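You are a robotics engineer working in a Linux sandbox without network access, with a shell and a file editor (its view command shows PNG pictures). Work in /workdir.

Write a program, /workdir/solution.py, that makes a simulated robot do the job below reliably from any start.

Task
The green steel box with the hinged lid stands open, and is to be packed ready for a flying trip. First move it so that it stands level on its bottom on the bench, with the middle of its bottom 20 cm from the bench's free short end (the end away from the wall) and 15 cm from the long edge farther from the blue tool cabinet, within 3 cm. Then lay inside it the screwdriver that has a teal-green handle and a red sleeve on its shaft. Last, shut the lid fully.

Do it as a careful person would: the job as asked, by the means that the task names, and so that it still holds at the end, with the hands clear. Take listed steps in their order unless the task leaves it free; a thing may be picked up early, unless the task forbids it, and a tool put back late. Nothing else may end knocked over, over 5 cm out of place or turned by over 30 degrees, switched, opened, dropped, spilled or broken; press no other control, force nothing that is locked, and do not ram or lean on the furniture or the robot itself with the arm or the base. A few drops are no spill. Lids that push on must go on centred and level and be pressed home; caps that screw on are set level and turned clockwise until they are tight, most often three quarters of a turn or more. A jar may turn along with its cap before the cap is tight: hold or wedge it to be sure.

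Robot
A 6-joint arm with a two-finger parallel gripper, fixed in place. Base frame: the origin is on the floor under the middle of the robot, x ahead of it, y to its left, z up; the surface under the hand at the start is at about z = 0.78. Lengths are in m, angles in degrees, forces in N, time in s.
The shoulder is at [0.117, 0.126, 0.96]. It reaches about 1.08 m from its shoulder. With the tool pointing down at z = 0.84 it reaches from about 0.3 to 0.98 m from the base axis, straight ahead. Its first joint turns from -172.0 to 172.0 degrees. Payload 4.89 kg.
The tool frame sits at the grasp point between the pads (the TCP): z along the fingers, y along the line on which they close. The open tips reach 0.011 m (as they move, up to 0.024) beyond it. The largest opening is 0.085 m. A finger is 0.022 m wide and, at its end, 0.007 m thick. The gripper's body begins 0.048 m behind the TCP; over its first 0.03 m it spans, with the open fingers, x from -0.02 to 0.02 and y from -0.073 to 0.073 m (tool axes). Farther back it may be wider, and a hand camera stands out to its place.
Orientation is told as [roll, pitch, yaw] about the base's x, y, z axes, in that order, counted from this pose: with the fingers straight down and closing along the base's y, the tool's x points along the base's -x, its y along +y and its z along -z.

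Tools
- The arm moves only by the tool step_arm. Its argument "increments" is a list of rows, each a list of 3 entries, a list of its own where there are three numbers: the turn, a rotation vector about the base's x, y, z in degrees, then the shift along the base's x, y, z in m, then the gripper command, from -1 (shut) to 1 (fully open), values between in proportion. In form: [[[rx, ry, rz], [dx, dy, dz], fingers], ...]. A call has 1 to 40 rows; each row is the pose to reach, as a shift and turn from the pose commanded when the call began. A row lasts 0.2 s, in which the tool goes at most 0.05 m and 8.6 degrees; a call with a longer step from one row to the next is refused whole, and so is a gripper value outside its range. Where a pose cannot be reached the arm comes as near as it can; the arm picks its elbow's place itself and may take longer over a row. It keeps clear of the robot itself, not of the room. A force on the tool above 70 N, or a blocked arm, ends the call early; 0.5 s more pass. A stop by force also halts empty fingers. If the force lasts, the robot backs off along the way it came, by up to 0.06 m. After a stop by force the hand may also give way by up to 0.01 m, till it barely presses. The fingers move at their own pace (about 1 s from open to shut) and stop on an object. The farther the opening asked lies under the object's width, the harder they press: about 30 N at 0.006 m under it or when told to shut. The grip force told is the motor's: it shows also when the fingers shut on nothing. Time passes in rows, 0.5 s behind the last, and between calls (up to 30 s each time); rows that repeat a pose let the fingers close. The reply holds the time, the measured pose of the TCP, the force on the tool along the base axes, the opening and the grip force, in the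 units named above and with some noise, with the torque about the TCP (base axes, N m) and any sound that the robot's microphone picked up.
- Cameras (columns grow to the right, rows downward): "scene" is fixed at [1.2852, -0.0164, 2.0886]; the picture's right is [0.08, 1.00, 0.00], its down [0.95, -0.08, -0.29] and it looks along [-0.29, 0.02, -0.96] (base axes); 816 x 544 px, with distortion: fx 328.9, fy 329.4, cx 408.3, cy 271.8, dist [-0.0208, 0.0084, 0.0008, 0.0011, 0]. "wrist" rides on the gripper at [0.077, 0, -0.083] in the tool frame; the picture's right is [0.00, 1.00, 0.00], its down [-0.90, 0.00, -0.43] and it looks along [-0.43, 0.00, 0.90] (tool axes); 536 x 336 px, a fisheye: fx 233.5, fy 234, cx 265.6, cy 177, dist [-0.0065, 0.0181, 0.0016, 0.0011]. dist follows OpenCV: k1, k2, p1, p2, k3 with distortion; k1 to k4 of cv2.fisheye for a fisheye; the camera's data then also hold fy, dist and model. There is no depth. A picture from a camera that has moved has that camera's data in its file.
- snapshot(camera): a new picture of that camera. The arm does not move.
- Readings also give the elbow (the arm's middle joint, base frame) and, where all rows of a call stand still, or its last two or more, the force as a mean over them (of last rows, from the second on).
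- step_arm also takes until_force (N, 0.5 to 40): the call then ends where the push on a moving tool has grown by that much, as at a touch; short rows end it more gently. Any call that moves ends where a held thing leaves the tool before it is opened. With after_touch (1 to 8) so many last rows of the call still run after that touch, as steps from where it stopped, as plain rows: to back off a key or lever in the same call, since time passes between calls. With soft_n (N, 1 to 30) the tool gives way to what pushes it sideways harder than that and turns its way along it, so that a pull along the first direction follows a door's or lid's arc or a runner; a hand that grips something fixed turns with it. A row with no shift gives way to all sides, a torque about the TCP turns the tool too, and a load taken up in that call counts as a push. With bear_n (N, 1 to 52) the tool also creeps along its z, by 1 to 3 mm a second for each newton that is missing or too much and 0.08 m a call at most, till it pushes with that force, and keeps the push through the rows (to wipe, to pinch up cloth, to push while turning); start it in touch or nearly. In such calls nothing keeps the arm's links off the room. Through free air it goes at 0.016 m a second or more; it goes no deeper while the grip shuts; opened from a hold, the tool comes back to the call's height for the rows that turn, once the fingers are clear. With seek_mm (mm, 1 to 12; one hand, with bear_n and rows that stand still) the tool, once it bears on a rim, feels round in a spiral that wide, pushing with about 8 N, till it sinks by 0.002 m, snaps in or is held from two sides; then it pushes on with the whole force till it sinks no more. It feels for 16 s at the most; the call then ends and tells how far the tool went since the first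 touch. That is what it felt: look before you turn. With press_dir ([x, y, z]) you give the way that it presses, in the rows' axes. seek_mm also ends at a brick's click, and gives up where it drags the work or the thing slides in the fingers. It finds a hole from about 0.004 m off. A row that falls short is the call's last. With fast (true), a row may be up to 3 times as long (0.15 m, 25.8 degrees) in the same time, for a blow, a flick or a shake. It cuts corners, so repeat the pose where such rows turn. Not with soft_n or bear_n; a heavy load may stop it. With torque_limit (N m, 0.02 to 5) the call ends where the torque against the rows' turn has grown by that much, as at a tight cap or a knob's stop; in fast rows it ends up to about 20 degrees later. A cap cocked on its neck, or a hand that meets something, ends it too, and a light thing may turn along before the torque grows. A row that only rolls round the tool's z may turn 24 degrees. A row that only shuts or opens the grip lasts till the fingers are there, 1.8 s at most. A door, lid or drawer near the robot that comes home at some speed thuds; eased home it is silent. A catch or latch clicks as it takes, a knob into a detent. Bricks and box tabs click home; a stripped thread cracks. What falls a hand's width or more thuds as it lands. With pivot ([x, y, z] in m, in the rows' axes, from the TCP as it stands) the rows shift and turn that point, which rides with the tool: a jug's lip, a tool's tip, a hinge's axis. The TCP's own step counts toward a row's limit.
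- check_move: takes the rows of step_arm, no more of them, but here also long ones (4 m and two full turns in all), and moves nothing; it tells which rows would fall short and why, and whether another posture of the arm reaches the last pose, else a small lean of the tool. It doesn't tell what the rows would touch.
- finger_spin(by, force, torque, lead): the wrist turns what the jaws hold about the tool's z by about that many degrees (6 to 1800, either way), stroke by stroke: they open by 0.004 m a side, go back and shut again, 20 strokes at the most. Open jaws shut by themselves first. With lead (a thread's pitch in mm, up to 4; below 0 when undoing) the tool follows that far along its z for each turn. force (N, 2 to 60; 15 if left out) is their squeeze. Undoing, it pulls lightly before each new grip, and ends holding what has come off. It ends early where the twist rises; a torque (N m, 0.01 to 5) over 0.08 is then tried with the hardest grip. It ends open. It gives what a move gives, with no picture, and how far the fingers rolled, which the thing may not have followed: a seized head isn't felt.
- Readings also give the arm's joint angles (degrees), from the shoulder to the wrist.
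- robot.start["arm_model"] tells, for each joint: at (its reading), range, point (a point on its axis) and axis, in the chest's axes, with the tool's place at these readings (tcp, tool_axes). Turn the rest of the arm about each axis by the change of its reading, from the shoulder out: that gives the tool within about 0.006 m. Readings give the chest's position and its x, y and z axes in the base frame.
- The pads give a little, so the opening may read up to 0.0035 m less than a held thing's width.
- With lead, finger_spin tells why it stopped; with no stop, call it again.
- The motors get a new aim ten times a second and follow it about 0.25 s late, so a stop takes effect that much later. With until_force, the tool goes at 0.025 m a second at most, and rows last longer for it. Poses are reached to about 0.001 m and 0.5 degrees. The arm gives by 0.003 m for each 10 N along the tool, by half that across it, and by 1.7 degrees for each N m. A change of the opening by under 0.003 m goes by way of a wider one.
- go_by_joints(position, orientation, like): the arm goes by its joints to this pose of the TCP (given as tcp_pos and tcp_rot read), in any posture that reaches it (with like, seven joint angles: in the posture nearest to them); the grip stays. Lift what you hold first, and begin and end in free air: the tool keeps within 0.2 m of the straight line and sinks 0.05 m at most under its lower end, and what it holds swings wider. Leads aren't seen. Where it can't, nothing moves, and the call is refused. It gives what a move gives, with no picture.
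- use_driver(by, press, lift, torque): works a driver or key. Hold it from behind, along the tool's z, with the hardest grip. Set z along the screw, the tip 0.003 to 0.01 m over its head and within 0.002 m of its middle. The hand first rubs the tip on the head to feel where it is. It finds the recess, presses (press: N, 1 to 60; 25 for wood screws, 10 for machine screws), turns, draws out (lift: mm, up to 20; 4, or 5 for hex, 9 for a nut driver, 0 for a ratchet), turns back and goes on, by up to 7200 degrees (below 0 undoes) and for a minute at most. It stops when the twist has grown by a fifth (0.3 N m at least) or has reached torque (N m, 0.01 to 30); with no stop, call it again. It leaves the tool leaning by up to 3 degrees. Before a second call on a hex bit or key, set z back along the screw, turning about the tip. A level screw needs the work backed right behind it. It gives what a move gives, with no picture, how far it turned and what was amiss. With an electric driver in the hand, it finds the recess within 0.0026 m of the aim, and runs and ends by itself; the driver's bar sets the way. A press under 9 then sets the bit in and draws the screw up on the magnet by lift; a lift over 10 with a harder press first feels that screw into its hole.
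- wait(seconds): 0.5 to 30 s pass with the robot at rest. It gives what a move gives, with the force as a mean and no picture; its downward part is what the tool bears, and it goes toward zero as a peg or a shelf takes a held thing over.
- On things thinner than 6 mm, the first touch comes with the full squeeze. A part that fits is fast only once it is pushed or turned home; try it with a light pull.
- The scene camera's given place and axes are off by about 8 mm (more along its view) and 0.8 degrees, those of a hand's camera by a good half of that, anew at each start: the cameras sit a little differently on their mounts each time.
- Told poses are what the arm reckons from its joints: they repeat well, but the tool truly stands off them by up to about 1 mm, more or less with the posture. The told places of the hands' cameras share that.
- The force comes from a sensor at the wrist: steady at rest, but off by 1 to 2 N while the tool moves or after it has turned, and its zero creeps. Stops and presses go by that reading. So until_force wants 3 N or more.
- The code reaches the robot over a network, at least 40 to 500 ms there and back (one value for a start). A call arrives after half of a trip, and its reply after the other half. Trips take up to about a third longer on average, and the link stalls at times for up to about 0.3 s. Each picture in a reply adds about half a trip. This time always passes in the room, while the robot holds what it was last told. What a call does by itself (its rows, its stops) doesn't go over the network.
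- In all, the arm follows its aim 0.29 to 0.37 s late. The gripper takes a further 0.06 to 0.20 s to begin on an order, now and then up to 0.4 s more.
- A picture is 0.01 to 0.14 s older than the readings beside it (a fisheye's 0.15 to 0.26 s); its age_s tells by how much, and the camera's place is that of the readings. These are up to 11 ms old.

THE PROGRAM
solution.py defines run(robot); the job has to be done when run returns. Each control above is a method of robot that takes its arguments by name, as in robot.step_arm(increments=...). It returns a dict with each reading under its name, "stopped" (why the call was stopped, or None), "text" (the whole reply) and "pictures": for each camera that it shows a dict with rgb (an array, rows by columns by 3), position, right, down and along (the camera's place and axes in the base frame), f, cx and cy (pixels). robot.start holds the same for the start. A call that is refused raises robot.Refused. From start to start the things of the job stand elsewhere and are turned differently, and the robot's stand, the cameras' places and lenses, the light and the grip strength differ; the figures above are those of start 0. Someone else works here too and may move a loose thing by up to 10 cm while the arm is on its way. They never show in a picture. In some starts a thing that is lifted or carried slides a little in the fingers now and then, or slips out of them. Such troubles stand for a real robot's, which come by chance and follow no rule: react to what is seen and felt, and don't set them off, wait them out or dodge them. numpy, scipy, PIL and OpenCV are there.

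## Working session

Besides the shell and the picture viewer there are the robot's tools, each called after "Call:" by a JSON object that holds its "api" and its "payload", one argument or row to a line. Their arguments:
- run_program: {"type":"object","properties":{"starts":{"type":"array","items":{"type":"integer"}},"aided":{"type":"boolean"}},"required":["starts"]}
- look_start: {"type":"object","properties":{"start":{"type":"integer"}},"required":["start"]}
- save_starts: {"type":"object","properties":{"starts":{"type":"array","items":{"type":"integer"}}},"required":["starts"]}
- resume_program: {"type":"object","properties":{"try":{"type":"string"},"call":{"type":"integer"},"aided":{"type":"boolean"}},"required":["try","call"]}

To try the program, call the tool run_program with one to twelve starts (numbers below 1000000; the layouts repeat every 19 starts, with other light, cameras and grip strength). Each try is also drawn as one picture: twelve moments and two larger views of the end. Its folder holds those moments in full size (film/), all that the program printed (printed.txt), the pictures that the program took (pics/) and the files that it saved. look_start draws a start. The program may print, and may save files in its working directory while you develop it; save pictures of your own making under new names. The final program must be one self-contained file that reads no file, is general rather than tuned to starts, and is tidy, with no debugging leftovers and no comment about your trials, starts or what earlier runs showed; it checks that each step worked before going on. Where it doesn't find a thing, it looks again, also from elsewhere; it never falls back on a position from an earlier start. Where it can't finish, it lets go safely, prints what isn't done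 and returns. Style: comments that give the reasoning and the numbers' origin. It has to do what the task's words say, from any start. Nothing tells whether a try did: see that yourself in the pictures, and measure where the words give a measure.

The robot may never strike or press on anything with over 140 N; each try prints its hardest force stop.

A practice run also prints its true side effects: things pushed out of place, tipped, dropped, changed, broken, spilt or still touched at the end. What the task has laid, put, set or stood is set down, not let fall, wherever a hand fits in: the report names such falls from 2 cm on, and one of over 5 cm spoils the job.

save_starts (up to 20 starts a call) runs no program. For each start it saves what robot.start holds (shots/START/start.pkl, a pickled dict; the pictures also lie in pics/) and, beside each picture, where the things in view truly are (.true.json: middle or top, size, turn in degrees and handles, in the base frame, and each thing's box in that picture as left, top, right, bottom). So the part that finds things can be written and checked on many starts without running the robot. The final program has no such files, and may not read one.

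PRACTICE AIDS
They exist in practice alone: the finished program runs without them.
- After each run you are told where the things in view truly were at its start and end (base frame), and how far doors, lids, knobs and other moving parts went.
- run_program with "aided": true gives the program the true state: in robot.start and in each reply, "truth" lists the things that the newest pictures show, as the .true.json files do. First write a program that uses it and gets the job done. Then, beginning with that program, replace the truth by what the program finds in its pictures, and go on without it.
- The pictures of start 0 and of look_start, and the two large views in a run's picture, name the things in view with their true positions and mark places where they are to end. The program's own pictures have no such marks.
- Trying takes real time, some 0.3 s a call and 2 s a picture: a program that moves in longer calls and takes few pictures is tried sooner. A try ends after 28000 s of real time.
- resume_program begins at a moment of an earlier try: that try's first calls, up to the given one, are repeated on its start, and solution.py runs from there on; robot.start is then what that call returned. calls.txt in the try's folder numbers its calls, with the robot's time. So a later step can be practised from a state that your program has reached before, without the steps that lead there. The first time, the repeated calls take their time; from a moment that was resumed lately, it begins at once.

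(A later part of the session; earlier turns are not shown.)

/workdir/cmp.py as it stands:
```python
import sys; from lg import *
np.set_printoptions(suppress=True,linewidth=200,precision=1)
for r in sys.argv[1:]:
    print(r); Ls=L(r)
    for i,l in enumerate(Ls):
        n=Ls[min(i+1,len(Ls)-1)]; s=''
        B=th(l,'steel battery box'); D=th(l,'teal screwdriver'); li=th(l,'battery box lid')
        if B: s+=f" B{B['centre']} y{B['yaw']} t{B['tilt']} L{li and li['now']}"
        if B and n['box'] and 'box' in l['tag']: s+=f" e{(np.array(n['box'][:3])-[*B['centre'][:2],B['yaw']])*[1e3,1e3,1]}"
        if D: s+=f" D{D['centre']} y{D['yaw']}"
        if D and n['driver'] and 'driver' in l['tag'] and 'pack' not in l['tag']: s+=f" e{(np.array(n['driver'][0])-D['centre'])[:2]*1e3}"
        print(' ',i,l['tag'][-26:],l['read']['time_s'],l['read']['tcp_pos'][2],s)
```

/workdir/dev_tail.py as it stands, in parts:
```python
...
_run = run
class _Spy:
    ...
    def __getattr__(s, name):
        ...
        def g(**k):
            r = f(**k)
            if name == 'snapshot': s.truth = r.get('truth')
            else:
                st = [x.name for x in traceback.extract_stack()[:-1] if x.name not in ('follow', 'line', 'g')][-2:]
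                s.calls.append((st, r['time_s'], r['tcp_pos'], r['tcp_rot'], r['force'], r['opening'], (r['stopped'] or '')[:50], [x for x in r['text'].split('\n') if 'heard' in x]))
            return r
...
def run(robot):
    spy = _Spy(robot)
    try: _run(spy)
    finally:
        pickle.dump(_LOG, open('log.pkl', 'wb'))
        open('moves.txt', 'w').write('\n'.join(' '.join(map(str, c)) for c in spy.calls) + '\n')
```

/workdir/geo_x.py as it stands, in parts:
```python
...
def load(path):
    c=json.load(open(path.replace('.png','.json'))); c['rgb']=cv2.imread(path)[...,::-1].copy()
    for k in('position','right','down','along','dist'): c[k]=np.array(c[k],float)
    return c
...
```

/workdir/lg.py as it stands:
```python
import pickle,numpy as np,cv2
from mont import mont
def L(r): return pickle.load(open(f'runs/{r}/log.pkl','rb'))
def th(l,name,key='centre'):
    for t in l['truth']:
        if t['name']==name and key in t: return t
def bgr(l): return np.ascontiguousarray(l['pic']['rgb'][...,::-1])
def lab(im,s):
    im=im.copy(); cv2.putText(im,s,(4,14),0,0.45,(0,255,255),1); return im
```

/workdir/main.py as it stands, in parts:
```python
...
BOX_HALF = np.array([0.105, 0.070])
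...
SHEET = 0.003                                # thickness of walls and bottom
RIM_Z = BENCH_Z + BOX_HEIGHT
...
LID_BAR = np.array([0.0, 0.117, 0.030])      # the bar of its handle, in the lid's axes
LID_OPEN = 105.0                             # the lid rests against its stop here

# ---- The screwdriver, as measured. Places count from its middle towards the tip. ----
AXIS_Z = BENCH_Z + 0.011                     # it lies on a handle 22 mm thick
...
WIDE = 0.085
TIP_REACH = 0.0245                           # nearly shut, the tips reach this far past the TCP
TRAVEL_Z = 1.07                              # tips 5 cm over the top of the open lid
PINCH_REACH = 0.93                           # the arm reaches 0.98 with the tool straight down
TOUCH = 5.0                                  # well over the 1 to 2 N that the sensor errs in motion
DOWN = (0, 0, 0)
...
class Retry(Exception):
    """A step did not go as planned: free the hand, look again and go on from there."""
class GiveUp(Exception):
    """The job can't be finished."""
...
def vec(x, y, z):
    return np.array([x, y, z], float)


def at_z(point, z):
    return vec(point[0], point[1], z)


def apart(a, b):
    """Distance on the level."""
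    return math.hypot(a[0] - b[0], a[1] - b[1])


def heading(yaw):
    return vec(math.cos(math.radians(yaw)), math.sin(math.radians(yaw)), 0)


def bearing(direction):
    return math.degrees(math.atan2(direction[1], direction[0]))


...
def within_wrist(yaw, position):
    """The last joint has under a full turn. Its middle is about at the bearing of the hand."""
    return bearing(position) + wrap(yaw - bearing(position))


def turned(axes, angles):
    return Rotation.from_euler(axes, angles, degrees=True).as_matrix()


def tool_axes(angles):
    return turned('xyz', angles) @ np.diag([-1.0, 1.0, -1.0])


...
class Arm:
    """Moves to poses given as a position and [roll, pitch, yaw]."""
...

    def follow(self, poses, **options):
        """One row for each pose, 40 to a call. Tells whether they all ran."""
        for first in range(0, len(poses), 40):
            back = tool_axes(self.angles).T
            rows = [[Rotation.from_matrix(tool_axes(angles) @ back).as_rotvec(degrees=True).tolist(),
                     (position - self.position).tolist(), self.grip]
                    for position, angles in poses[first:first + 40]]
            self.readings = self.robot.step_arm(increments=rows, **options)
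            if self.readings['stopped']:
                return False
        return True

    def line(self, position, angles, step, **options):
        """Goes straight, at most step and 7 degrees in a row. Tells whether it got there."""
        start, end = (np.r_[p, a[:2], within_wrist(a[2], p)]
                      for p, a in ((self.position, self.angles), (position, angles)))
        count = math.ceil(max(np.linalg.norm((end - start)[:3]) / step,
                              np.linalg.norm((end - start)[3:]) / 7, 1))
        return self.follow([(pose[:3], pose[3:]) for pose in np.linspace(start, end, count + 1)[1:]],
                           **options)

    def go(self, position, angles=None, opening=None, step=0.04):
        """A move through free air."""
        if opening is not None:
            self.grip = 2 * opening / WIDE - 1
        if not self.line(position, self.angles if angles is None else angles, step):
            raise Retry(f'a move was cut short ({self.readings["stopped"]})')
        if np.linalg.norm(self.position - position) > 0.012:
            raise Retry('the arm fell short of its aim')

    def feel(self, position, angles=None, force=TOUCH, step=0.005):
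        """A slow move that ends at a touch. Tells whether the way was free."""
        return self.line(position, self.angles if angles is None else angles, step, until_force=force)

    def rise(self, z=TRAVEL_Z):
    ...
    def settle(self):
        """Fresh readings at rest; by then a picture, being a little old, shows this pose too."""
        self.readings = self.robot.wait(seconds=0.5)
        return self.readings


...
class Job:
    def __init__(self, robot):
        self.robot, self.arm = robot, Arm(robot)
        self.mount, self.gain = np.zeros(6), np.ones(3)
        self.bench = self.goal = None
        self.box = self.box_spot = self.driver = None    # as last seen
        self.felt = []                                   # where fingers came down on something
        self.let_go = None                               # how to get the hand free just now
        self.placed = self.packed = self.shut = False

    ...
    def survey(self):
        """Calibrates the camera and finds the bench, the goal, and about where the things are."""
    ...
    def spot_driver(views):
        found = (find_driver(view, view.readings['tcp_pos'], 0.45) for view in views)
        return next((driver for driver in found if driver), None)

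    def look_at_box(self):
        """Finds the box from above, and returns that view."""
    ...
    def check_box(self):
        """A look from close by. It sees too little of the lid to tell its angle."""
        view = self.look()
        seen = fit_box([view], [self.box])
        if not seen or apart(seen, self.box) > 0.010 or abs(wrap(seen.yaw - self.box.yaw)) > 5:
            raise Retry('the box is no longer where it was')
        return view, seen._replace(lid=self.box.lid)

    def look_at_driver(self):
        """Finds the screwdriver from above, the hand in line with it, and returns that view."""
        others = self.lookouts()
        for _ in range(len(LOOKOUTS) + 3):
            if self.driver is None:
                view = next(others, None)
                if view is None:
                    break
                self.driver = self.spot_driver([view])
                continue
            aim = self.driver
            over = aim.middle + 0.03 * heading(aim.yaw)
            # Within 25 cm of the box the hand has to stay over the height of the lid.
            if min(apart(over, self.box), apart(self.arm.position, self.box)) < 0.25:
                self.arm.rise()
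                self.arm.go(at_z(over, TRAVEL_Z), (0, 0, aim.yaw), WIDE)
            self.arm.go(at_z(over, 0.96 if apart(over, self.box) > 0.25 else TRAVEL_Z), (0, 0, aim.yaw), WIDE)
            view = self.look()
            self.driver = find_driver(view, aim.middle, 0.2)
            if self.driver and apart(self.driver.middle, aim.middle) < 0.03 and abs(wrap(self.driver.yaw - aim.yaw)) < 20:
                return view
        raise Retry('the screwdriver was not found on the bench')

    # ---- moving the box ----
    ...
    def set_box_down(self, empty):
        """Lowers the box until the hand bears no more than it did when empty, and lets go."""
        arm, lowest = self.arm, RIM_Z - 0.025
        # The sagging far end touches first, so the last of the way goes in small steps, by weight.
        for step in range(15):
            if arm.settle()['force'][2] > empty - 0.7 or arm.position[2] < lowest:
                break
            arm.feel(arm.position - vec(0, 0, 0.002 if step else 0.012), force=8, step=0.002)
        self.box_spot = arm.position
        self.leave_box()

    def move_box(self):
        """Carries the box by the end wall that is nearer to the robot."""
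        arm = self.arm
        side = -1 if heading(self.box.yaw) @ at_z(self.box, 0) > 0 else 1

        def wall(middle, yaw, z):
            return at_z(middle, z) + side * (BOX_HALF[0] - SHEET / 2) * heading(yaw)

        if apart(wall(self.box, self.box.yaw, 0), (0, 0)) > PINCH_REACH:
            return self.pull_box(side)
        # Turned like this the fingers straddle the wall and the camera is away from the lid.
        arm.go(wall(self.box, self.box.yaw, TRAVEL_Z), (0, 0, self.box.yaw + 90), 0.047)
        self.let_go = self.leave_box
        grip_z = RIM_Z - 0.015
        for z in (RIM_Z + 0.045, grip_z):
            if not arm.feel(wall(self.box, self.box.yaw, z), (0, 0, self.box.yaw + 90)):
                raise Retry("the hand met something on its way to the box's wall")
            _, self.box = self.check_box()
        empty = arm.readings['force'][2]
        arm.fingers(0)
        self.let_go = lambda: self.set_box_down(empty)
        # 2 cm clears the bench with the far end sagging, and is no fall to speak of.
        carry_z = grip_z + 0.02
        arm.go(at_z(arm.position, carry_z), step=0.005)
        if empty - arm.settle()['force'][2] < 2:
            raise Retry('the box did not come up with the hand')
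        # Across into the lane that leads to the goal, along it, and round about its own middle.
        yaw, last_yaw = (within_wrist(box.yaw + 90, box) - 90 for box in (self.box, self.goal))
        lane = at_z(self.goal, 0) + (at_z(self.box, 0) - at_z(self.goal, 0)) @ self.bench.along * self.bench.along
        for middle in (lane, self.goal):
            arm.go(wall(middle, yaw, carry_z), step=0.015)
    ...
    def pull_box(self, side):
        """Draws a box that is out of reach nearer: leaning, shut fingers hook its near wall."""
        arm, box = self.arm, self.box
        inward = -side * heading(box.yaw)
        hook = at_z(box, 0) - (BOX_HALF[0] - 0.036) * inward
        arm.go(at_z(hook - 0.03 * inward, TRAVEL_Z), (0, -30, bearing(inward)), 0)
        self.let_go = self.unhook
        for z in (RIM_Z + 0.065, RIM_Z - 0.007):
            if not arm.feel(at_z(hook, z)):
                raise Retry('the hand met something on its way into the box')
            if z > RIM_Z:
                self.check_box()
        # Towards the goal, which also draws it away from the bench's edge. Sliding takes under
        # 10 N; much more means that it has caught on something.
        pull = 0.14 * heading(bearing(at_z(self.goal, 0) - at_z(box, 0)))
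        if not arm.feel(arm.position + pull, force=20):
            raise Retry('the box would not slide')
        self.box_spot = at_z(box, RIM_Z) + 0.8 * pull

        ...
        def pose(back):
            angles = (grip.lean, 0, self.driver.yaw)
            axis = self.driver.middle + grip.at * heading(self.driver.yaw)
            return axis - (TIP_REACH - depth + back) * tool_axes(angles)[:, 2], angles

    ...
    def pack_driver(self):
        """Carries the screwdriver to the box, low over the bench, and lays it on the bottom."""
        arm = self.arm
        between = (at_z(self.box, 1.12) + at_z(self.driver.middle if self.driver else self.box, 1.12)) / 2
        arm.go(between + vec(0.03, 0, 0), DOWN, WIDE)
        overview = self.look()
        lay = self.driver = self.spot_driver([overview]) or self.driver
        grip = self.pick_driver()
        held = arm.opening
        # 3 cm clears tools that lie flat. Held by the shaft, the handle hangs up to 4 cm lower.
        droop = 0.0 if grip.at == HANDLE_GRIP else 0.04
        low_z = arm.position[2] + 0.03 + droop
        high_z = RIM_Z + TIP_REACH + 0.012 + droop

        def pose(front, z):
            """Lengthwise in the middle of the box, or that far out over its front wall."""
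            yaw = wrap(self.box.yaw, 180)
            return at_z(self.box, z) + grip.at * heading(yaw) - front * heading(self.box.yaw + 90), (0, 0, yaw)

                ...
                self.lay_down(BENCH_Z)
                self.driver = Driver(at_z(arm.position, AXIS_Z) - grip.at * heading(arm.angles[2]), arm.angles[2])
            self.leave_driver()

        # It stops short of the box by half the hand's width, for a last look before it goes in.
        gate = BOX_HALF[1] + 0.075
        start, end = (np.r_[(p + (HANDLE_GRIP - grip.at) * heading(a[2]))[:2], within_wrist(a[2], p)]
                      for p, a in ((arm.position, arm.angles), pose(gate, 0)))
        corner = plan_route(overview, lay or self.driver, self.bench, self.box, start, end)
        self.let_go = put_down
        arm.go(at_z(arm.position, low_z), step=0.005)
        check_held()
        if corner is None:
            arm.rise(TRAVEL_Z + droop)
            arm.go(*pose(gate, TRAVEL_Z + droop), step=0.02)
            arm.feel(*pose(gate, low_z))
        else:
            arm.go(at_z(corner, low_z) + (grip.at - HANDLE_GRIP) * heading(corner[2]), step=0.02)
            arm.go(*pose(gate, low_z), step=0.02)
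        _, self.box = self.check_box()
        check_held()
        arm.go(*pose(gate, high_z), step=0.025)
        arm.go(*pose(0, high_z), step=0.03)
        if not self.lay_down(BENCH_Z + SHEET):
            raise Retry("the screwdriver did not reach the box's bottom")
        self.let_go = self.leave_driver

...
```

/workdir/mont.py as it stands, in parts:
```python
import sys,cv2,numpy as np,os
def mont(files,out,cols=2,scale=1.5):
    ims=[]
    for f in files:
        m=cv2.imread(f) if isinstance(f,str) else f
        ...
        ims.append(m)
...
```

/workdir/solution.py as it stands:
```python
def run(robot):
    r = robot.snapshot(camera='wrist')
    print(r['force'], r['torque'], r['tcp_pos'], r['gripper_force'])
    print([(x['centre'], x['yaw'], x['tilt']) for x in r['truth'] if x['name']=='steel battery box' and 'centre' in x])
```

```bash
cd /workdir && cp main.py main_v2.py && python3 - <<'EOF'
s=open('main.py').read()
def rep(a,b):
    global s
    assert s.count(a)==1,(s.count(a),a)
    s=s.replace(a,b)
rep('''LID_OPEN = 105.0                             # the lid rests against its stop here
''','''LID_OPEN = 105.0                             # the lid rests against its stop here
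BALANCE = 0.020                              # the open lid draws the centre of mass this far along y
''')
rep('''        arm, lowest = self.arm, RIM_Z - 0.025
        # The sagging far end touches first, so the last of the way goes in small steps, by weight.
        for step in range(15):
            if arm.settle()['force'][2] > empty - 0.7 or arm.position[2] < lowest:
                break
            arm.feel(arm.position - vec(0, 0, 0.002 if step else 0.012), force=8, step=0.002)
''','''        arm = self.arm
        # The sagging far end touches first, so the last of the way goes in small steps, by weight.
        # A turn of the wrist shifts the sensor's zero; it is true again after a move by touch.
        for _ in range(15):
            z = min(arm.position[2] - 0.002, WALL_GRIP_Z + 0.002)
            arm.feel(at_z(arm.position, z), force=8, step=0.002)
            if arm.settle()['force'][2] > empty - 0.7 or arm.position[2] < WALL_GRIP_Z - 0.010:
                break
''')
rep('''TRAVEL_Z = 1.07 ''','''WALL_GRIP_Z = RIM_Z - 0.015                  # the whole of the pads on the box's wall
TRAVEL_Z = 1.07 ''')
rep('''            return at_z(middle, z) + side * (BOX_HALF[0] - SHEET / 2) * heading(yaw)
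''','''            return at_z(middle, z) + turned('z', yaw) @ vec(side * (BOX_HALF[0] - SHEET / 2), BALANCE, 0)
''')
rep('''        grip_z = RIM_Z - 0.015
        for z in (RIM_Z + 0.045, grip_z):''','''        for z in (RIM_Z + 0.045, WALL_GRIP_Z):''')
rep('carry_z = grip_z + 0.02','carry_z = WALL_GRIP_Z + 0.02')
rep('''    def line(self, position, angles, step, **options):
        """Goes straight, at most step and 7 degrees in a row. Tells whether it got there."""
        start, end = (np.r_[p, a[:2], within_wrist(a[2], p)]
                      for p, a in ((self.position, self.angles), (position, angles)))
        count = math.ceil(max(np.linalg.norm((end - start)[:3]) / step,
                              np.linalg.norm((end - start)[3:]) / 7, 1))
        return self.follow([(pose[:3], pose[3:]) for pose in np.linspace(start, end, count + 1)[1:]],
                           **options)

    def go(self, position, angles=None, opening=None, step=0.04):
        """A move through free air."""
        if opening is not None:
            self.grip = 2 * opening / WIDE - 1
        if not self.line(position, self.angles if angles is None else angles, step):
            raise Retry(f'a move was cut short ({self.readings["stopped"]})')
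        if np.linalg.norm(self.position - position) > 0.012:
            raise Retry('the arm fell short of its aim')

    def feel(self, position, angles=None, force=TOUCH, step=0.005):
        """A slow move that ends at a touch. Tells whether the way was free."""
        return self.line(position, self.angles if angles is None else angles, step, until_force=force)
''','''    def lines(self, corners, step):
        """Poses on straight lines through the corners, at most step and 7 degrees apart."""
        corners = [np.r_[position, angles[:2], within_wrist(angles[2], position)]
                   for position, angles in [(self.position, self.angles), *corners]]
        poses = []
        for start, end in zip(corners, corners[1:]):
            shift, turn = np.linalg.norm((end - start).reshape(2, 3), axis=1)
            count = math.ceil(max(shift / step, turn / 7, 1))
            poses += [(pose[:3], pose[3:]) for pose in np.linspace(start, end, count + 1)[1:]]
        return poses

    def go(self, position, angles=None, opening=None, step=0.04, via=()):
        """A move through free air."""
        if opening is not None:
            self.grip = 2 * opening / WIDE - 1
        end = position, self.angles if angles is None else angles
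        if not self.follow(self.lines([*via, end], step)):
            raise Retry(f'a move was cut short ({self.readings["stopped"]})')
        if np.linalg.norm(self.position - position) > 0.012:
            raise Retry('the arm fell short of its aim')

    def feel(self, position, angles=None, force=TOUCH, step=0.005):
        """A slow move that ends at a touch. Tells whether the way was free."""
        end = position, self.angles if angles is None else angles
        return self.follow(self.lines([end], step), until_force=force)
''')
rep('''        arm.go(*pose(gate, high_z), step=0.025)
        arm.go(*pose(0, high_z), step=0.03)
''','''        # Over the rim and half way down in one move: only here could it fall far.
        arm.go(*pose(0, high_z - 0.042), step=0.025, via=[pose(gate, high_z), pose(0, high_z)])
''')
rep('''        lay = self.driver = self.spot_driver([overview]) or self.driver
''','''        pictured = self.driver = self.spot_driver([overview]) or self.driver
''')
rep('lay or self.driver','pictured or self.driver')
rep('''        raise Retry('the screwdriver was not found on the bench')
''','''        # It may have fallen into the box, so that gets another look before a second search.
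        self.searches += 1
        raise (Retry if self.searches < 2 else GiveUp)('the screwdriver was not found on the bench')
''')
rep('''        self.let_go = None                               # how''','''        self.searches = 0                                # for the screwdriver, that came to nothing
        self.let_go = None                               # how''')
open('main.py','w').write(s)
t=open('dev_tail.py').read().replace("('follow', 'line', 'g')","('follow', 'g')")
open('dev_tail.py','w').write(t)
EOF
cat main.py dev_tail.py > solution.py
```

```text
(no output)
```

Call:
{"api": "run_program", "payload": {
  "starts": [13,14,15,16,17,18],
  "aided": true
}}

```text
start 13: the program ran to its end; ended at 163 s after 92 calls; force stops 0; side effects: none; picture: runs/016_start13/film.png
truly, at the start (base frame, m): steel battery box middle [1.009, -0.182, 0.817], turned 0.0 degrees; bare bench edge top [1.03, -0.125, 0.78], turned 180.0 degrees; teal screwdriver middle [0.552, 0.412, 0.791], turned 77.0 degrees; steel battery box top [1.009, -0.182, 0.783], turned 0.0 degrees; battery box lid middle [1.009, -0.089, 0.927], turned to 105.0 degrees (shut 0.0, open 105.0); red screwdriver middle [0.637, 0.2, 0.792], turned -95.0 degrees; steel tweezers middle [0.571, 0.272, 0.782], turned -174.0 degrees
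truly, at the end (base frame, m): steel battery box middle [1.009, -0.182, 0.817], turned 0.0 degrees; bare bench edge top [1.03, -0.125, 0.78], turned 180.0 degrees; teal screwdriver middle [0.552, 0.412, 0.791], turned 77.0 degrees; steel battery box top [1.009, -0.182, 0.783], turned 0.0 degrees; battery box lid middle [1.009, -0.089, 0.927], turned to 105.0 degrees (shut 0.0, open 105.0); orange right-turning propeller middle [0.992, 0.061, 0.783], turned -44.0 degrees; orange left-turning propeller middle [0.85, 0.075, 0.783], turned -81.0 degrees; capacitor middle [1.101, 0.071, 0.79], turned -80.0 degrees
truly, parts that move: battery box lid turns from 0 (shut) to 105 (open) degrees: 105 at the start, 105 to 105 on the way, 105 at the end; roll stick turns from 0 (shut) to 22 (open) degrees: -0 at the start, -0 to -0 on the way, -0 at the end; transmitter model wheel turns from 0 (shut) to 360 (open) degrees: -0 at the start, -0 to -0 on the way, -0 at the end; pitch stick turns from 0 (shut) to 24 (open) degrees: -0.1 at the start, -0.1 to -0.1 on the way, -0.1 at the end; beeper switch turns from -16 (shut) to 16 (open) degrees: -16 at the start, -16 to -16 on the way, -16 at the end
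Looking again: the arm fell short of its aim.
Looking again: the arm fell short of its aim.
Looking again: the arm fell short of its aim.
Looking again: the arm fell short of its aim.
Looking again: the arm fell short of its aim.
Looking again: the arm fell short of its aim.
Looking again: the arm fell short of its aim.
Looking again: the arm fell short of its aim.
Looking again: the arm fell short of its aim.
Looking again: the arm fell short of its aim.
Looking again: the arm fell short of its aim.
Looking again: the arm fell short of its aim.
Looking again: the arm fell short of its aim.
Looking again: the arm fell short of its aim.
Looking again: the arm fell short of its aim.
Looking again: the arm fell short of its aim.
Looking again: the arm fell short of its aim.
Looking again: the arm fell short of its aim.
Looking again: the arm fell short of its aim.
Looking again: the arm fell short of its aim.
Stopped, as too many steps went wrong. Not done: moving the box to its place, laying the screwdriver in it, shutting the lid.

start 14: the program ran to its end; ended at 201 s after 103 calls; force stops 0; side effects: none; picture: runs/016_start14/film.png
truly, at the start (base frame, m): steel battery box middle [1.02, -0.034, 0.817], turned 0.0 degrees; bare bench edge top [1.03, -0.025, 0.78], turned 180.0 degrees; teal screwdriver middle [0.552, 0.512, 0.791], turned 77.0 degrees; steel battery box top [1.02, -0.034, 0.783], turned 0.0 degrees; battery box lid middle [1.02, 0.059, 0.927], turned to 105.0 degrees (shut 0.0, open 105.0)
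truly, at the end (base frame, m): steel battery box middle [0.608, 0.001, 0.817], turned -180.0 degrees; bare bench edge top [1.03, -0.025, 0.78], turned 180.0 degrees; battery box lid middle [0.608, 0.003, 0.859], turned to -0.0 degrees (shut 0.0, open 105.0); orange left-turning propeller middle [0.85, 0.176, 0.783], turned -81.0 degrees
truly, parts that move: battery box lid turns from 0 (shut) to 105 (open) degrees: 105 at the start, -0 to 105 on the way, -0 at the end; transmitter model wheel turns from 0 (shut) to 360 (open) degrees: -0 at the start, -0 to -0 on the way, -0 at the end; roll stick turns from 0 (shut) to 22 (open) degrees: -0 at the start, -0 to -0 on the way, -0 at the end; pitch stick turns from 0 (shut) to 24 (open) degrees: -0.1 at the start, -0.1 to -0.1 on the way, -0.1 at the end; transmitter select key slides from 0 (shut) to 1 (open) mm: -0 at the start, -0 to -0 on the way, -0 at the end; beeper switch turns from -16 (shut) to 16 (open) degrees: -16 at the start, -16 to -16 on the way, -16 at the end; front right motor turns from 0 (shut) to 360 (open) degrees: -0 at the start, -0 to -0 on the way, -0 at the end
Done: the box stands 1 mm from its place, with the screwdriver inside and the lid shut.

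start 15: the program ran to its end; ended at 229 s after 105 calls; force stops 0; side effects: none; picture: runs/016_start15/film.png
truly, at the start (base frame, m): steel battery box middle [0.782, -0.063, 0.817], turned 0.0 degrees; bare bench edge top [1.03, -0.025, 0.78], turned -180.0 degrees; teal screwdriver middle [0.552, 0.512, 0.791], turned 77.0 degrees; steel battery box top [0.782, -0.063, 0.783], turned 0.0 degrees; battery box lid middle [0.782, 0.03, 0.927], turned to 105.0 degrees (shut 0.0, open 105.0); red screwdriver middle [0.637, 0.301, 0.792], turned -95.0 degrees; steel tweezers middle [0.571, 0.372, 0.782], turned -174.0 degrees
truly, at the end (base frame, m): steel battery box middle [0.608, 0.005, 0.817], turned -179.0 degrees; bare bench edge top [1.03, -0.025, 0.78], turned -180.0 degrees; battery box lid middle [0.608, 0.007, 0.859], turned to -0.0 degrees (shut 0.0, open 105.0); orange left-turning propeller middle [0.85, 0.176, 0.783], turned -81.0 degrees
truly, parts that move: battery box lid turns from 0 (shut) to 105 (open) degrees: 105 at the start, -0 to 105 on the way, -0 at the end; transmitter model wheel turns from 0 (shut) to 360 (open) degrees: -0 at the start, -0 to -0 on the way, -0 at the end; roll stick turns from 0 (shut) to 22 (open) degrees: -0 at the start, -0 to -0 on the way, -0 at the end; pitch stick turns from 0 (shut) to 24 (open) degrees: -0.1 at the start, -0.1 to -0.1 on the way, -0.1 at the end; transmitter select key slides from 0 (shut) to 1 (open) mm: -0 at the start, -0 to -0 on the way, -0 at the end; front right motor turns from 0 (shut) to 360 (open) degrees: -0 at the start, -0 to -0 on the way, -0 at the end
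Done: the box stands 5 mm from its place, with the screwdriver inside and the lid shut.

start 16: the program ran to its end; ended at 222 s after 119 calls; force stops 0; side effects: none; picture: runs/016_start16/film.png
truly, at the start (base frame, m): steel battery box middle [1.051, -0.064, 0.817], turned 0.0 degrees; bare bench edge top [1.08, -0.025, 0.78], turned 180.0 degrees; teal screwdriver middle [0.602, 0.512, 0.791], turned 77.0 degrees; steel battery box top [1.051, -0.064, 0.783], turned 0.0 degrees; battery box lid middle [1.051, 0.029, 0.927], turned to 105.0 degrees (shut 0.0, open 105.0)
truly, at the end (base frame, m): steel battery box middle [0.66, 0.004, 0.817], turned -179.0 degrees; bare bench edge top [1.08, -0.025, 0.78], turned 180.0 degrees; battery box lid middle [0.66, 0.007, 0.859], turned to -0.0 degrees (shut 0.0, open 105.0); orange left-turning propeller middle [0.9, 0.176, 0.783], turned -81.0 degrees
truly, parts that move: battery box lid turns from 0 (shut) to 105 (open) degrees: 105 at the start, -0 to 105 on the way, -0 at the end; roll stick turns from 0 (shut) to 22 (open) degrees: -0 at the start, -0 to -0 on the way, -0 at the end; transmitter model wheel turns from 0 (shut) to 360 (open) degrees: -0 at the start, -0 to -0 on the way, -0 at the end; pitch stick turns from 0 (shut) to 24 (open) degrees: -0.1 at the start, -0.1 to -0.1 on the way, -0.1 at the end; throttle stick turns from -24 (shut) to 24 (open) degrees: -24 at the start, -24 to -24 on the way, -24 at the end; front right motor turns from 0 (shut) to 360 (open) degrees: -0 at the start, -0 to -0 on the way, -0 at the end
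Done: the box stands 4 mm from its place, with the screwdriver inside and the lid shut.

start 17: the program ran to its end; ended at 200 s after 103 calls; force stops 0; side effects: none; picture: runs/016_start17/film.png
truly, at the start (base frame, m): steel battery box middle [0.824, -0.101, 0.817], turned 0.0 degrees; bare bench edge top [1.03, -0.025, 0.78], turned 180.0 degrees; teal screwdriver middle [0.552, 0.512, 0.791], turned 77.0 degrees; steel battery box top [0.824, -0.101, 0.783], turned 0.0 degrees; battery box lid middle [0.824, -0.008, 0.927], turned to 105.0 degrees (shut 0.0, open 105.0)
truly, at the end (base frame, m): steel battery box middle [0.608, 0.002, 0.817], turned -179.0 degrees; bare bench edge top [1.03, -0.025, 0.78], turned 180.0 degrees; battery box lid middle [0.608, 0.004, 0.859], turned to -0.0 degrees (shut 0.0, open 105.0); orange left-turning propeller middle [0.85, 0.175, 0.783], turned -81.0 degrees
truly, parts that move: battery box lid turns from 0 (shut) to 105 (open) degrees: 105 at the start, -0 to 105 on the way, -0 at the end; transmitter model wheel turns from 0 (shut) to 360 (open) degrees: -0 at the start, -0 to -0 on the way, -0 at the end; roll stick turns from 0 (shut) to 22 (open) degrees: -0 at the start, -0 to -0 on the way, -0 at the end; pitch stick turns from 0 (shut) to 24 (open) degrees: -0.1 at the start, -0.1 to -0.1 on the way, -0.1 at the end; transmitter select key slides from 0 (shut) to 1 (open) mm: -0 at the start, -0 to -0 on the way, -0 at the end; front right motor turns from 0 (shut) to 360 (open) degrees: -0 at the start, -0 to -0 on the way, -0 at the end
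Done: the box stands 3 mm from its place, with the screwdriver inside and the lid shut.

start 18: the program ran to its end; ended at 235 s after 134 calls; force stops 0; side effects: none; picture: runs/016_start18/film.png
truly, at the start (base frame, m): steel battery box middle [0.982, -0.149, 0.817], turned 0.0 degrees; bare bench edge top [1.03, -0.075, 0.78], turned 180.0 degrees; teal screwdriver middle [0.552, 0.462, 0.791], turned 77.0 degrees; steel battery box top [0.982, -0.149, 0.783], turned 0.0 degrees; battery box lid middle [0.982, -0.056, 0.927], turned to 105.0 degrees (shut 0.0, open 105.0); red screwdriver middle [0.637, 0.251, 0.792], turned -95.0 degrees; white parts tray middle [0.726, 0.276, 0.797], turned -178.0 degrees; orange left-turning propeller middle [0.85, 0.126, 0.783], turned -81.0 degrees; steel tweezers middle [0.571, 0.322, 0.782], turned -174.0 degrees; 200 mm cable tie middle [0.632, 0.408, 0.796], turned 97.0 degrees; transmitter model wheel middle [0.872, 0.328, 0.847], turned to -0.0 degrees (shut 0.0, open 360.0); roll stick middle [0.828, 0.357, 0.835], turned to -0.0 degrees (shut 0.0, open 22.0); pitch stick middle [0.828, 0.351, 0.822], turned to -0.1 degrees (shut 0.0, open 24.0); grey shrink tube middle [0.627, 0.386, 0.784], turned 102.0 degrees; 250 mm cable tie middle [0.644, 0.407, 0.783], turned 96.0 degrees; 250 mm cable tie middle [0.656, 0.409, 0.783], turned 96.0 degrees
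truly, at the end (base frame, m): steel battery box middle [0.608, -0.042, 0.817], turned -178.0 degrees; bare bench edge top [1.03, -0.075, 0.78], turned 180.0 degrees; battery box lid middle [0.608, -0.039, 0.859], turned to -0.0 degrees (shut 0.0, open 105.0); orange left-turning propeller middle [0.85, 0.126, 0.783], turned -81.0 degrees
truly, parts that move: battery box lid turns from 0 (shut) to 105 (open) degrees: 105 at the start, -0 to 105 on the way, -0 at the end; transmitter model wheel turns from 0 (shut) to 360 (open) degrees: -0 at the start, -0 to -0 on the way, -0 at the end; roll stick turns from 0 (shut) to 22 (open) degrees: -0 at the start, -0 to -0 on the way, -0 at the end; pitch stick turns from 0 (shut) to 24 (open) degrees: -0.1 at the start, -0.1 to -0.1 on the way, -0.1 at the end; transmitter select key slides from 0 (shut) to 1 (open) mm: -0 at the start, -0 to -0 on the way, -0 at the end; front right motor turns from 0 (shut) to 360 (open) degrees: -0 at the start, -0 to -0 on the way, -0 at the end
Looking again: a move was cut short (stopped in row 11: the held thing left the tool; the commanded pose is now the measured one).
Done: the box stands 11 mm from its place, with the screwdriver inside and the lid shut.
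```

```bash
cd /workdir && cut -c1-150 runs/016_start13/moves.txt | sed -n 7,14p; python3 cmp.py 016_start18 | cut -c1-170; grep -v "settle" runs/016_start18/moves.txt | cut -c1-190 | sed -n 24,52p; python3 -c "
from lg import *
import json
l=L('016_start13')
print(l[3]['read']['text'])
import pickle
s=pickle.load(open('shots/13/start.pkl','rb')); print(s['arm_model'])
"
```

```text
['look_at_box', 'go'] 18.1 [0.8403, -0.0932, 1.1202] [0.2, -7.7, 0.3] [-0.4, -0.1, 0.4] 0.0853  []
['look', 'settle'] 19.2 [0.8402, -0.093, 1.1204] [0.3, -7.6, 0.2] [-0.4, 0.0, 0.3] 0.0853  []
['look_at_box', 'go'] 21.0 [0.8402, -0.1835, 1.1204] [0.0, -13.9, 0.0] [0.2, 0.7, 0.2] 0.0853  []
['look', 'settle'] 22.1 [0.8402, -0.1832, 1.1201] [0.0, -13.9, 0.0] [0.0, 0.0, 0.5] 0.0853  []
['move_box', 'go'] 25.4 [0.891, -0.1658, 1.0784] [-0.5, -3.0, 72.6] [-2.1, -0.2, 1.3] 0.0473  []
['look_at_box', 'go'] 28.2 [0.8396, -0.1837, 1.1197] [0.3, -13.8, -0.1] [0.2, 0.0, -0.3] 0.0853  []
['look', 'settle'] 29.4 [0.8396, -0.1837, 1.1198] [0.2, -13.8, 0.0] [0.6, 0.0, -0.2] 0.0853  []
['move_box', 'go'] 32.5 [0.89, -0.1666, 1.0813] [-0.5, -3.0, 69.1] [-1.6, -0.4, 1.0] 0.0473  []
016_start18
  0 survey/lookouts 4.0 1.1004  B[0.982, -0.149, 0.817] y0.0 t0 L105.0 D[0.552, 0.462, 0.791] y77.0
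  1 survey/lookouts 7.9 1.1496  B[0.982, -0.149, 0.817] y0.0 t0 L105.0 D[0.552, 0.462, 0.791] y77.0
  2 survey/lookouts 12.4 1.1198  B[0.982, -0.149, 0.817] y0.0 t0 L105.0 D[0.552, 0.462, 0.791] y77.0
  3 next_step/look_at_box 19.2 1.1201  B[0.982, -0.149, 0.817] y0.0 t0 L105.0 D[0.552, 0.462, 0.791] y77.0
  4 next_step/look_at_box 21.7 1.1202  B[0.982, -0.149, 0.817] y0.0 t0 L105.0 e[ 0.1 -0.3 -0.2] D[0.552, 0.462, 0.791] y77.0
  5 move_box/check_box 33.9 0.8998  B[0.982, -0.149, 0.817] y0.0 t0 L105.0 e[-0.8 -0.4 -0.3] D[0.552, 0.462, 0.791] y77.0
  6 move_box/check_box 38.3 0.8407  B[0.982, -0.149, 0.817] y0.0 t0 L105.0 e[-375.3   96.3  180. ] D[0.552, 0.462, 0.791] y77.0
  7 next_step/look_at_box 69.2 1.1194  B[0.607, -0.043, 0.817] y-179.0 t0 L105.0 e[-1.1  0.6 -0.2] D[0.552, 0.462, 0.791] y77.0
  8 next_step/pack_driver 72.6 1.1201  B[0.607, -0.043, 0.817] y-179.0 t0 L105.0 D[0.552, 0.462, 0.791] y77.0
  9 pick_driver/look_at_driver 76.9 0.9599  B[0.607, -0.043, 0.817] y-179.0 t0 L105.0 D[0.552, 0.462, 0.791] y77.0 e[-0.8  0.1]
  10 pick_driver/grip_driver 85.3 0.8521  B[0.607, -0.043, 0.817] y-179.0 t0 L105.0 D[0.552, 0.462, 0.791] y77.0 e[-1.2  0.4]
  11 pick_driver/grip_driver 90.4 0.8063  B[0.607, -0.043, 0.817] y-179.0 t0 L105.0 D[0.552, 0.462, 0.791] y77.0 e[ 19.1 109.2]
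  12 pick_driver/look_at_driver 104.2 0.96  B[0.607, -0.043, 0.817] y-179.0 t0 L105.0 D[0.57, 0.571, 0.791] y77.0 e[-0.9 -0.5]
  13 pick_driver/grip_driver 111.7 0.8518  B[0.607, -0.043, 0.817] y-179.0 t0 L105.0 D[0.57, 0.571, 0.791] y77.0 e[-0.6 -0.1]
  14 pick_driver/grip_driver 116.8 0.8065  B[0.607, -0.043, 0.817] y-179.0 t0 L105.0 D[0.57, 0.571, 0.791] y77.0 e[-0.2  1.8]
  15 pack_driver/check_box 130.7 0.8362  B[0.607, -0.043, 0.817] y-179.0 t0 L105.0 e[ 0.6 -3.1 -0.4] D[0.604, 0.103, 0.821] y1.0
  16 next_step/look_at_box 142.3 1.1199  B[0.607, -0.043, 0.817] y-179.0 t0 L105.0 e[-0.5  0.8 -0.6] D[0.626, 0.201, 0.791] y-30.0
  17 next_step/pack_driver 146.0 1.1202  B[0.607, -0.043, 0.817] y-179.0 t0 L105.0 D[0.626, 0.201, 0.791] y-30.0
  18 pick_driver/look_at_driver 150.0 1.0699  B[0.607, -0.043, 0.817] y-179.0 t0 L105.0 D[0.626, 0.201, 0.791] y-30.0 e[ 0.3 -0.7]
  19 pick_driver/grip_driver 163.2 0.8516  B[0.607, -0.043, 0.817] y-179.0 t0 L105.0 D[0.626, 0.201, 0.791] y-30.0 e[ 1.7 -0.2]
  20 pick_driver/grip_driver 168.4 0.8068  B[0.607, -0.043, 0.817] y-179.0 t0 L105.0 D[0.626, 0.201, 0.791] y-30.0 e[ 3.1 -0.5]
  21 pack_driver/check_box 178.2 0.8365  B[0.607, -0.043, 0.817] y-179.0 t0 L105.0 e[ 0.1 -3.2 -0.6] D[0.604, 0.103, 0.821] y0.0
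  22 next_step/look_at_box 194.1 1.1198  B[0.607, -0.043, 0.817] y-179.0 t0 L105.0 e[ 0.9  1.1 -0.8] D[0.605, -0.043, 0.795] y0.0
  23 swing_lid/check_box 202.8 1.0165  B[0.607, -0.043, 0.817] y-179.0 t0 L105.0 e[-1.1  0.9 -0.3] D[0.605, -0.043, 0.795] y0.0
  24 swing_lid/check_box 207.7 0.9862  B[0.607, -0.043, 0.817] y-179.0 t0 L105.0 e[-1.1  1.  -0.3] D[0.605, -0.043, 0.795] y0.0
  25 swing_lid/check_box 211.4 0.9688  B[0.607, -0.043, 0.817] y-179.0 t0 L105.0 e[-1.1  1.  -0.3] D[0.605, -0.043, 0.795] y0.0
  26 next_step/look_at_box 234.8 1.1205  B[0.608, -0.042, 0.817] y-178.0 t0 L-0.0 e[-2.1  0.  -1.3] D[0.606, -0.042, 0.795] y1.0
['pick_driver', 'feel'] 98.6 [0.5838, 0.6265, 0.8063] [0.0, 0.2, 77.0] [-0.3, -0.8, -0.3] 0.0036  []
['leave_driver', 'fingers'] 99.9 [0.5838, 0.6266, 0.8063] [0.0, 0.2, 76.5] [-0.2, 0.1, -0.3] 0.0139  []
['draw_back', 'go'] 101.4 [0.5834, 0.6272, 0.9251] [-0.1, 0.2, 76.5] [0.5, -0.8, -0.7] 0.0139  []
['look_at_driver', 'go'] 103.1 [0.5779, 0.6004, 0.9601] [0.0, -0.3, 77.6] [-0.1, 0.0, -0.8] 0.0852  []
['grip_driver', 'go'] 105.5 [0.5612, 0.5354, 0.9595] [-0.2, 0.1, 76.5] [0.3, 0.3, -0.8] 0.0367  []
['grip_driver', 'feel'] 110.6 [0.5611, 0.5356, 0.8518] [-0.1, 0.2, 76.5] [-0.4, -0.4, -0.1] 0.0365  []
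['grip_driver', 'feel'] 115.8 [0.5605, 0.5358, 0.8065] [0.4, -0.1, 76.0] [-0.8, -0.4, 0.7] 0.0365  []
['grip_driver', 'fingers'] 118.5 [0.5606, 0.5357, 0.8065] [0.4, -0.1, 76.0] [0.2, -0.5, 0.7] 0.0252  []
['pack_driver', 'go'] 121.8 [0.5601, 0.5358, 0.8364] [0.5, -0.1, 76.0] [-0.9, -0.6, -0.6] 0.0252  []
['pack_driver', 'go'] 126.7 [0.5243, 0.2189, 0.8367] [0.5, -0.1, 76.0] [-0.2, -0.2, -0.2] 0.0252  []
['pack_driver', 'go'] 129.6 [0.5678, 0.1022, 0.8361] [-0.2, 0.0, 1.2] [-4.6, 0.7, 1.0] 0.0252  []
['pack_driver', 'go'] 134.8 [0.5719, -0.0474, 0.8813] [0.3, 0.1, 0.4] [-3.2, -0.2, 0.2] 0.0 stopped in row 11: the held thing left the tool; t []
['leave_driver', 'fingers'] 137.1 [0.5713, -0.0471, 0.8815] [0.3, 0.1, 0.4] [-4.3, 0.0, 1.2] 0.0101  []
['draw_back', 'go'] 138.2 [0.5713, -0.0471, 0.9251] [0.3, 0.1, 0.4] [-4.3, 1.1, 1.4] 0.0101  []
['rise', 'go'] 139.9 [0.5714, -0.0469, 1.0696] [0.3, 0.1, 0.4] [-4.1, 0.3, 1.1] 0.0101  []
['look_at_box', 'go'] 141.2 [0.6359, -0.042, 1.12] [0.0, 0.2, -0.1] [-4.5, 0.4, 1.5] 0.0847  []
['pack_driver', 'go'] 145.0 [0.6182, 0.2655, 1.1203] [0.1, 0.0, -0.1] [-4.2, -0.1, 1.7] 0.0847  []
['look_at_driver', 'go'] 148.0 [0.6523, 0.1848, 1.0698] [-0.3, 0.0, -29.5] [-6.4, 1.0, 1.6] 0.0847  []
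['look_at_driver', 'go'] 148.9 [0.6521, 0.1861, 1.0699] [-0.3, 0.0, -29.5] [-6.4, 0.7, 1.3] 0.0847  []
['grip_driver', 'go'] 152.0 [0.5948, 0.2182, 1.0702] [0.4, 0.0, -29.4] [-6.3, 0.3, 1.2] 0.0372  []
['grip_driver', 'feel'] 160.7 [0.5956, 0.2184, 0.8715] [0.3, 0.0, -29.9] [0.5, 0.6, 0.3] 0.0372  []
['grip_driver', 'feel'] 162.2 [0.5947, 0.2181, 0.8513] [-0.1, -0.2, -29.9] [-1.0, -0.3, 0.0] 0.0372  []
['grip_driver', 'feel'] 167.3 [0.5963, 0.2182, 0.8068] [-0.4, 0.2, -29.4] [0.3, -0.2, -0.2] 0.0372  []
['grip_driver', 'fingers'] 169.8 [0.5963, 0.2182, 0.8069] [-0.4, 0.2, -29.4] [0.6, -0.3, 0.1] 0.0252  []
['pack_driver', 'go'] 173.1 [0.5963, 0.2182, 0.8361] [-0.4, 0.2, -29.4] [0.2, -0.7, -1.5] 0.0247  []
['pack_driver', 'go'] 175.4 [0.5826, 0.1804, 0.8377] [-0.3, 0.2, -29.4] [0.7, 1.3, -0.8] 0.0247  []
['pack_driver', 'go'] 177.1 [0.5698, 0.1026, 0.8364] [0.0, -0.1, 0.4] [2.7, -0.3, -1.5] 0.0247  []
['pack_driver', 'go'] 182.4 [0.571, -0.0467, 0.8495] [0.1, -0.1, 0.3] [2.5, -1.0, -1.6] 0.0245  []
['lay_down', 'feel'] 184.2 [0.5711, -0.0466, 0.825] [0.1, -0.1, 0.3] [-0.1, 0.6, 0.0] 0.0245  []
time_s: 19.2
tcp_pos: [0.8402, -0.093, 1.1204]
tcp_rot: [0.3, -7.6, 0.2]
force: [-0.4, 0.0, 0.3]
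mean force: [-0.3, -0.06, 0.31]
torque: [0.0, -0.05, -0.01]
opening: 0.0853
gripper_force: 0.1
joint angles: [-17.4, 36.6, 0.0, 46.6, 90.4, 87.4, -17.5]
elbow: [0.3041, -0.0689, 1.3009]
chest position: [0.0001, -0.0001, 0.9599]
chest axes: [[1.0, 0.0, 0.0], [0.0, 1.0, 0.0], [0.0, 0.0, 1.0]]
{'at': [-0.63, -2.72, 0.0, 84.48, 81.82, 89.93, -0.58], 'range': [[-170.0, 170.0], [-95.0, 112.0], [0.0, 0.0], [2.0, 164.0], [-66.0, 273.0], [-170.0, 170.0], [-175.0, 175.0]], 'point': [[0.06, 0.0, 0.0], [0.0615, 0.138, 0.0], [0.0615, 0.138, 0.0], [0.0399, 0.0072, 0.4245], [0.4278, 0.0029, 0.4807], [0.4292, 0.1299, 0.4807], [0.5293, 0.129, 0.3808]], 'axis': [[0.0, 0.0, 1.0], [0.011, 0.9999, 0.0], [0.0, 0.0, 0.0], [0.011, 0.9999, 0.0], [-0.011, -0.9999, 0.0], [-0.9999, 0.011, -0.0011], [0.0011, 0.0012, -1.0]], 'slides': [False, False, False, False, False, False, False], 'tcp': [0.5295, 0.1291, 0.2388], 'tool_axes': [[-1.0, 0.0009, -0.0011], [0.0009, 1.0, 0.0012], [0.0011, 0.0012, -1.0]]}
```

```bash
cd /workdir && cat main.py > solution.py; cat >> solution.py <<'EOF'

def run(robot):
    arm = Arm(robot)
    def chk(p, a):
        back = tool_axes(arm.angles).T
        r = robot.check_move(increments=[[Rotation.from_matrix(tool_axes(a) @ back).as_rotvec(degrees=True).tolist(), (p-arm.position).tolist(), 1]])
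        return r
    for p,a in (((0.85,-0.16,1.07),(0,0,90)),((0.905,-0.162,1.07),(0,0,90)),((1.2,-0.1,0.92),(0,-45,0))):
        r = chk(np.array(p),a); print({k:v for k,v in r.items() if k!='truth'})
EOF
python3 - <<'EOF'
import pickle
for i in range(0,19,3):
    s=pickle.load(open(f'/workdir/shots/{i}/start.pkl','rb')); print(i,s['chest_position'] if 'chest_position' in s else [ (k,v) for k,v in s.items() if 'chest p' in k], s['tcp_pos'])
EOF
```

```text
0 [('chest position', [0.0001, -0.0001, 0.9601])] [0.5774, -0.0867, 1.1824]
3 [('chest position', [-0.0001, 0.0003, 0.9599])] [0.6015, 0.0005, 1.159]
6 [('chest position', [-0.0001, 0.0, 0.96])] [0.5398, 0.0638, 1.1944]
9 [('chest position', [0.0, -0.0, 0.9599])] [0.4131, 0.2329, 1.1476]
12 [('chest position', [0.0, 0.0002, 0.9601])] [0.5603, 0.0451, 1.1129]
15 [('chest position', [-0.0, 0.0001, 0.9599])] [0.5026, 0.0706, 1.1044]
18 [('chest position', [0.0, -0.0, 0.9599])] [0.6307, 0.1173, 1.1201]
```

Call:
{"api": "run_program", "payload": {
  "starts": [13],
  "aided": true
}}

```text
start 13: the program ran to its end; ended at 0 s after 3 calls; force stops 0; side effects: none; picture: runs/017_start13/film.png
truly, at the start (base frame, m): steel battery box middle [1.009, -0.182, 0.817], turned 0.0 degrees; bare bench edge top [1.03, -0.125, 0.78], turned 180.0 degrees; teal screwdriver middle [0.552, 0.412, 0.791], turned 77.0 degrees; steel battery box top [1.009, -0.182, 0.783], turned 0.0 degrees; battery box lid middle [1.009, -0.089, 0.927], turned to 105.0 degrees (shut 0.0, open 105.0); red screwdriver middle [0.637, 0.2, 0.792], turned -95.0 degrees; steel tweezers middle [0.571, 0.272, 0.782], turned -174.0 degrees
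truly, at the end (base frame, m): steel battery box middle [1.009, -0.182, 0.817], turned 0.0 degrees; bare bench edge top [1.03, -0.125, 0.78], turned 180.0 degrees; teal screwdriver middle [0.552, 0.412, 0.791], turned 77.0 degrees; steel battery box top [1.009, -0.182, 0.783], turned 0.0 degrees; battery box lid middle [1.009, -0.089, 0.927], turned to 105.0 degrees (shut 0.0, open 105.0); red screwdriver middle [0.637, 0.2, 0.792], turned -95.0 degrees; steel tweezers middle [0.571, 0.272, 0.782], turned -174.0 degrees
truly, parts that move: battery box lid turns from 0 (shut) to 105 (open) degrees: 105 at the start, 105 to 105 on the way, 105 at the end
{'stopped': None, 'text': 'every row is in reach', 'every row is in reach': '', 'pictures': {}}
{'stopped': None, 'text': 'would fall short: row 1 (row 1: joint 3 at its end (1 is at the shoulder); short by 0.013 m and 2.0 degrees; no clear posture reaches the last pose from here; it does with the tool turned by [0.0, -30.0, 0.0] degrees about the base axes)', 'would fall short': 'row 1 (row 1: joint 3 at its end (1 is at the shoulder); short by 0.013 m and 2.0 degrees; no clear posture reaches the last pose from here; it does with the tool turned by [0.0, -30.0, 0.0] degrees about the base axes)', 'pictures': {}}
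{'stopped': None, 'text': 'would fall short: row 1 (row 1: joint 3 at its end (1 is at the shoulder); short by 0.108 m and 7.0 degrees; no clear posture reaches the last pose from here)', 'would fall short': 'row 1 (row 1: joint 3 at its end (1 is at the shoulder); short by 0.108 m and 7.0 degrees; no clear posture reaches the last pose from here)', 'pictures': {}}
```

```bash
cd /workdir && python3 - <<'EOF'
s=open('main.py').read()
def rep(a,b):
    global s
    assert s.count(a)==1,(s.count(a),a)
    s=s.replace(a,b)
rep('''PINCH_REACH = 0.93                           # the arm reaches 0.98 with the tool straight down
''','')
rep('''    def follow(self, poses, **options):
        """One row for each pose, 40 to a call. Tells whether they all ran."""
        for first in range(0, len(poses), 40):
            back = tool_axes(self.angles).T
            rows = [[Rotation.from_matrix(tool_axes(angles) @ back).as_rotvec(degrees=True).tolist(),
                     (position - self.position).tolist(), self.grip]
                    for position, angles in poses[first:first + 40]]
            self.readings = self.robot.step_arm(increments=rows, **options)
''','''    def rows(self, poses):
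        back = tool_axes(self.angles).T
        return [[Rotation.from_matrix(tool_axes(angles) @ back).as_rotvec(degrees=True).tolist(),
                 (position - self.position).tolist(), self.grip] for position, angles in poses]

    def reaches(self, *poses):
        return 'fall short' not in self.robot.check_move(increments=self.rows(poses))['text']

    def follow(self, poses, **options):
        """One row for each pose, 40 to a call. Tells whether they all ran."""
        for first in range(0, len(poses), 40):
            self.readings = self.robot.step_arm(increments=self.rows(poses[first:first + 40]), **options)
''')
rep('''        if apart(wall(self.box, self.box.yaw, 0), (0, 0)) > PINCH_REACH:
            return self.pull_box(side)
        # Turned like this the fingers straddle the wall and the camera is away from the lid.
        arm.go(wall(self.box, self.box.yaw, TRAVEL_Z), (0, 0, self.box.yaw + 90), 0.047)
''','''        # Turned like this the fingers straddle the wall and the camera is away from the lid.
        above = wall(self.box, self.box.yaw, TRAVEL_Z), (0, 0, self.box.yaw + 90)
        if not arm.reaches((above[0] + vec(0.01, 0, 0), above[1])):    # with 1 cm in hand
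            return self.pull_box(side)
        arm.go(*above, 0.047)
''')
rep('''        arm.go(at_z(hook - 0.03 * inward, TRAVEL_Z), (0, -30, bearing(inward)), 0)
        self.let_go = self.unhook
        for z in (RIM_Z + 0.065, RIM_Z - 0.007):
            if not arm.feel(at_z(hook, z)):
                raise Retry('the hand met something on its way into the box')
            if z > RIM_Z:
                self.check_box()
''','''        above, over, inside = (at_z(hook - 0.10 * inward, TRAVEL_Z), at_z(hook, RIM_Z + 0.055),
                               at_z(hook, RIM_Z - 0.007))
        # Leaning more reaches farther; past 45 degrees the fingers would ride up over the wall.
        for lean in (30, 38, 45):
            angles = (0, -lean, bearing(inward))
            if arm.reaches((above, angles), (over, angles), (inside, angles)):
                break
        else:
            raise GiveUp("the box is out of the arm's reach")
        arm.go(above, angles, 0)
        self.let_go = self.unhook
        for position in (over, inside):
            if not arm.feel(position):
                raise Retry('the hand met something on its way into the box')
            if position is over:
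                self.check_box()
''')
open('main.py','w').write(s)
t=open('dev_tail.py').read().replace("            else:\n                st =","            elif name != 'check_move':\n                st =")
t=t.replace("    try: _run(spy)","    try:\n        if 'prepare' in globals():\n            job = Job(spy); prepare(job); spy.start = job.arm.settle(); print('prepared')\n        _run(spy)")
open('dev_tail.py','w').write(t)
EOF
cat > h_far.py <<'EOF'

def prepare(job):
    arm = job.arm; job.survey(); job.look_at_box(); b = job.box
    p = vec(b.x - 0.105 - 0.045, b.y + 0.012, 0.835)
    arm.go(at_z(p - vec(0.05,0,0), 1.05), (0,-45,0), 0); arm.go(p)
    arm.feel(vec(1.165 - 0.105 - 0.026, p[1], p[2]), force=25)
    arm.go(arm.position - vec(0.06,0,-0.02)); arm.go(vec(0.7,0,1.15), DOWN, WIDE)
EOF
cat main.py dev_tail.py h_far.py > solution.py
```

```text
(no output)
```

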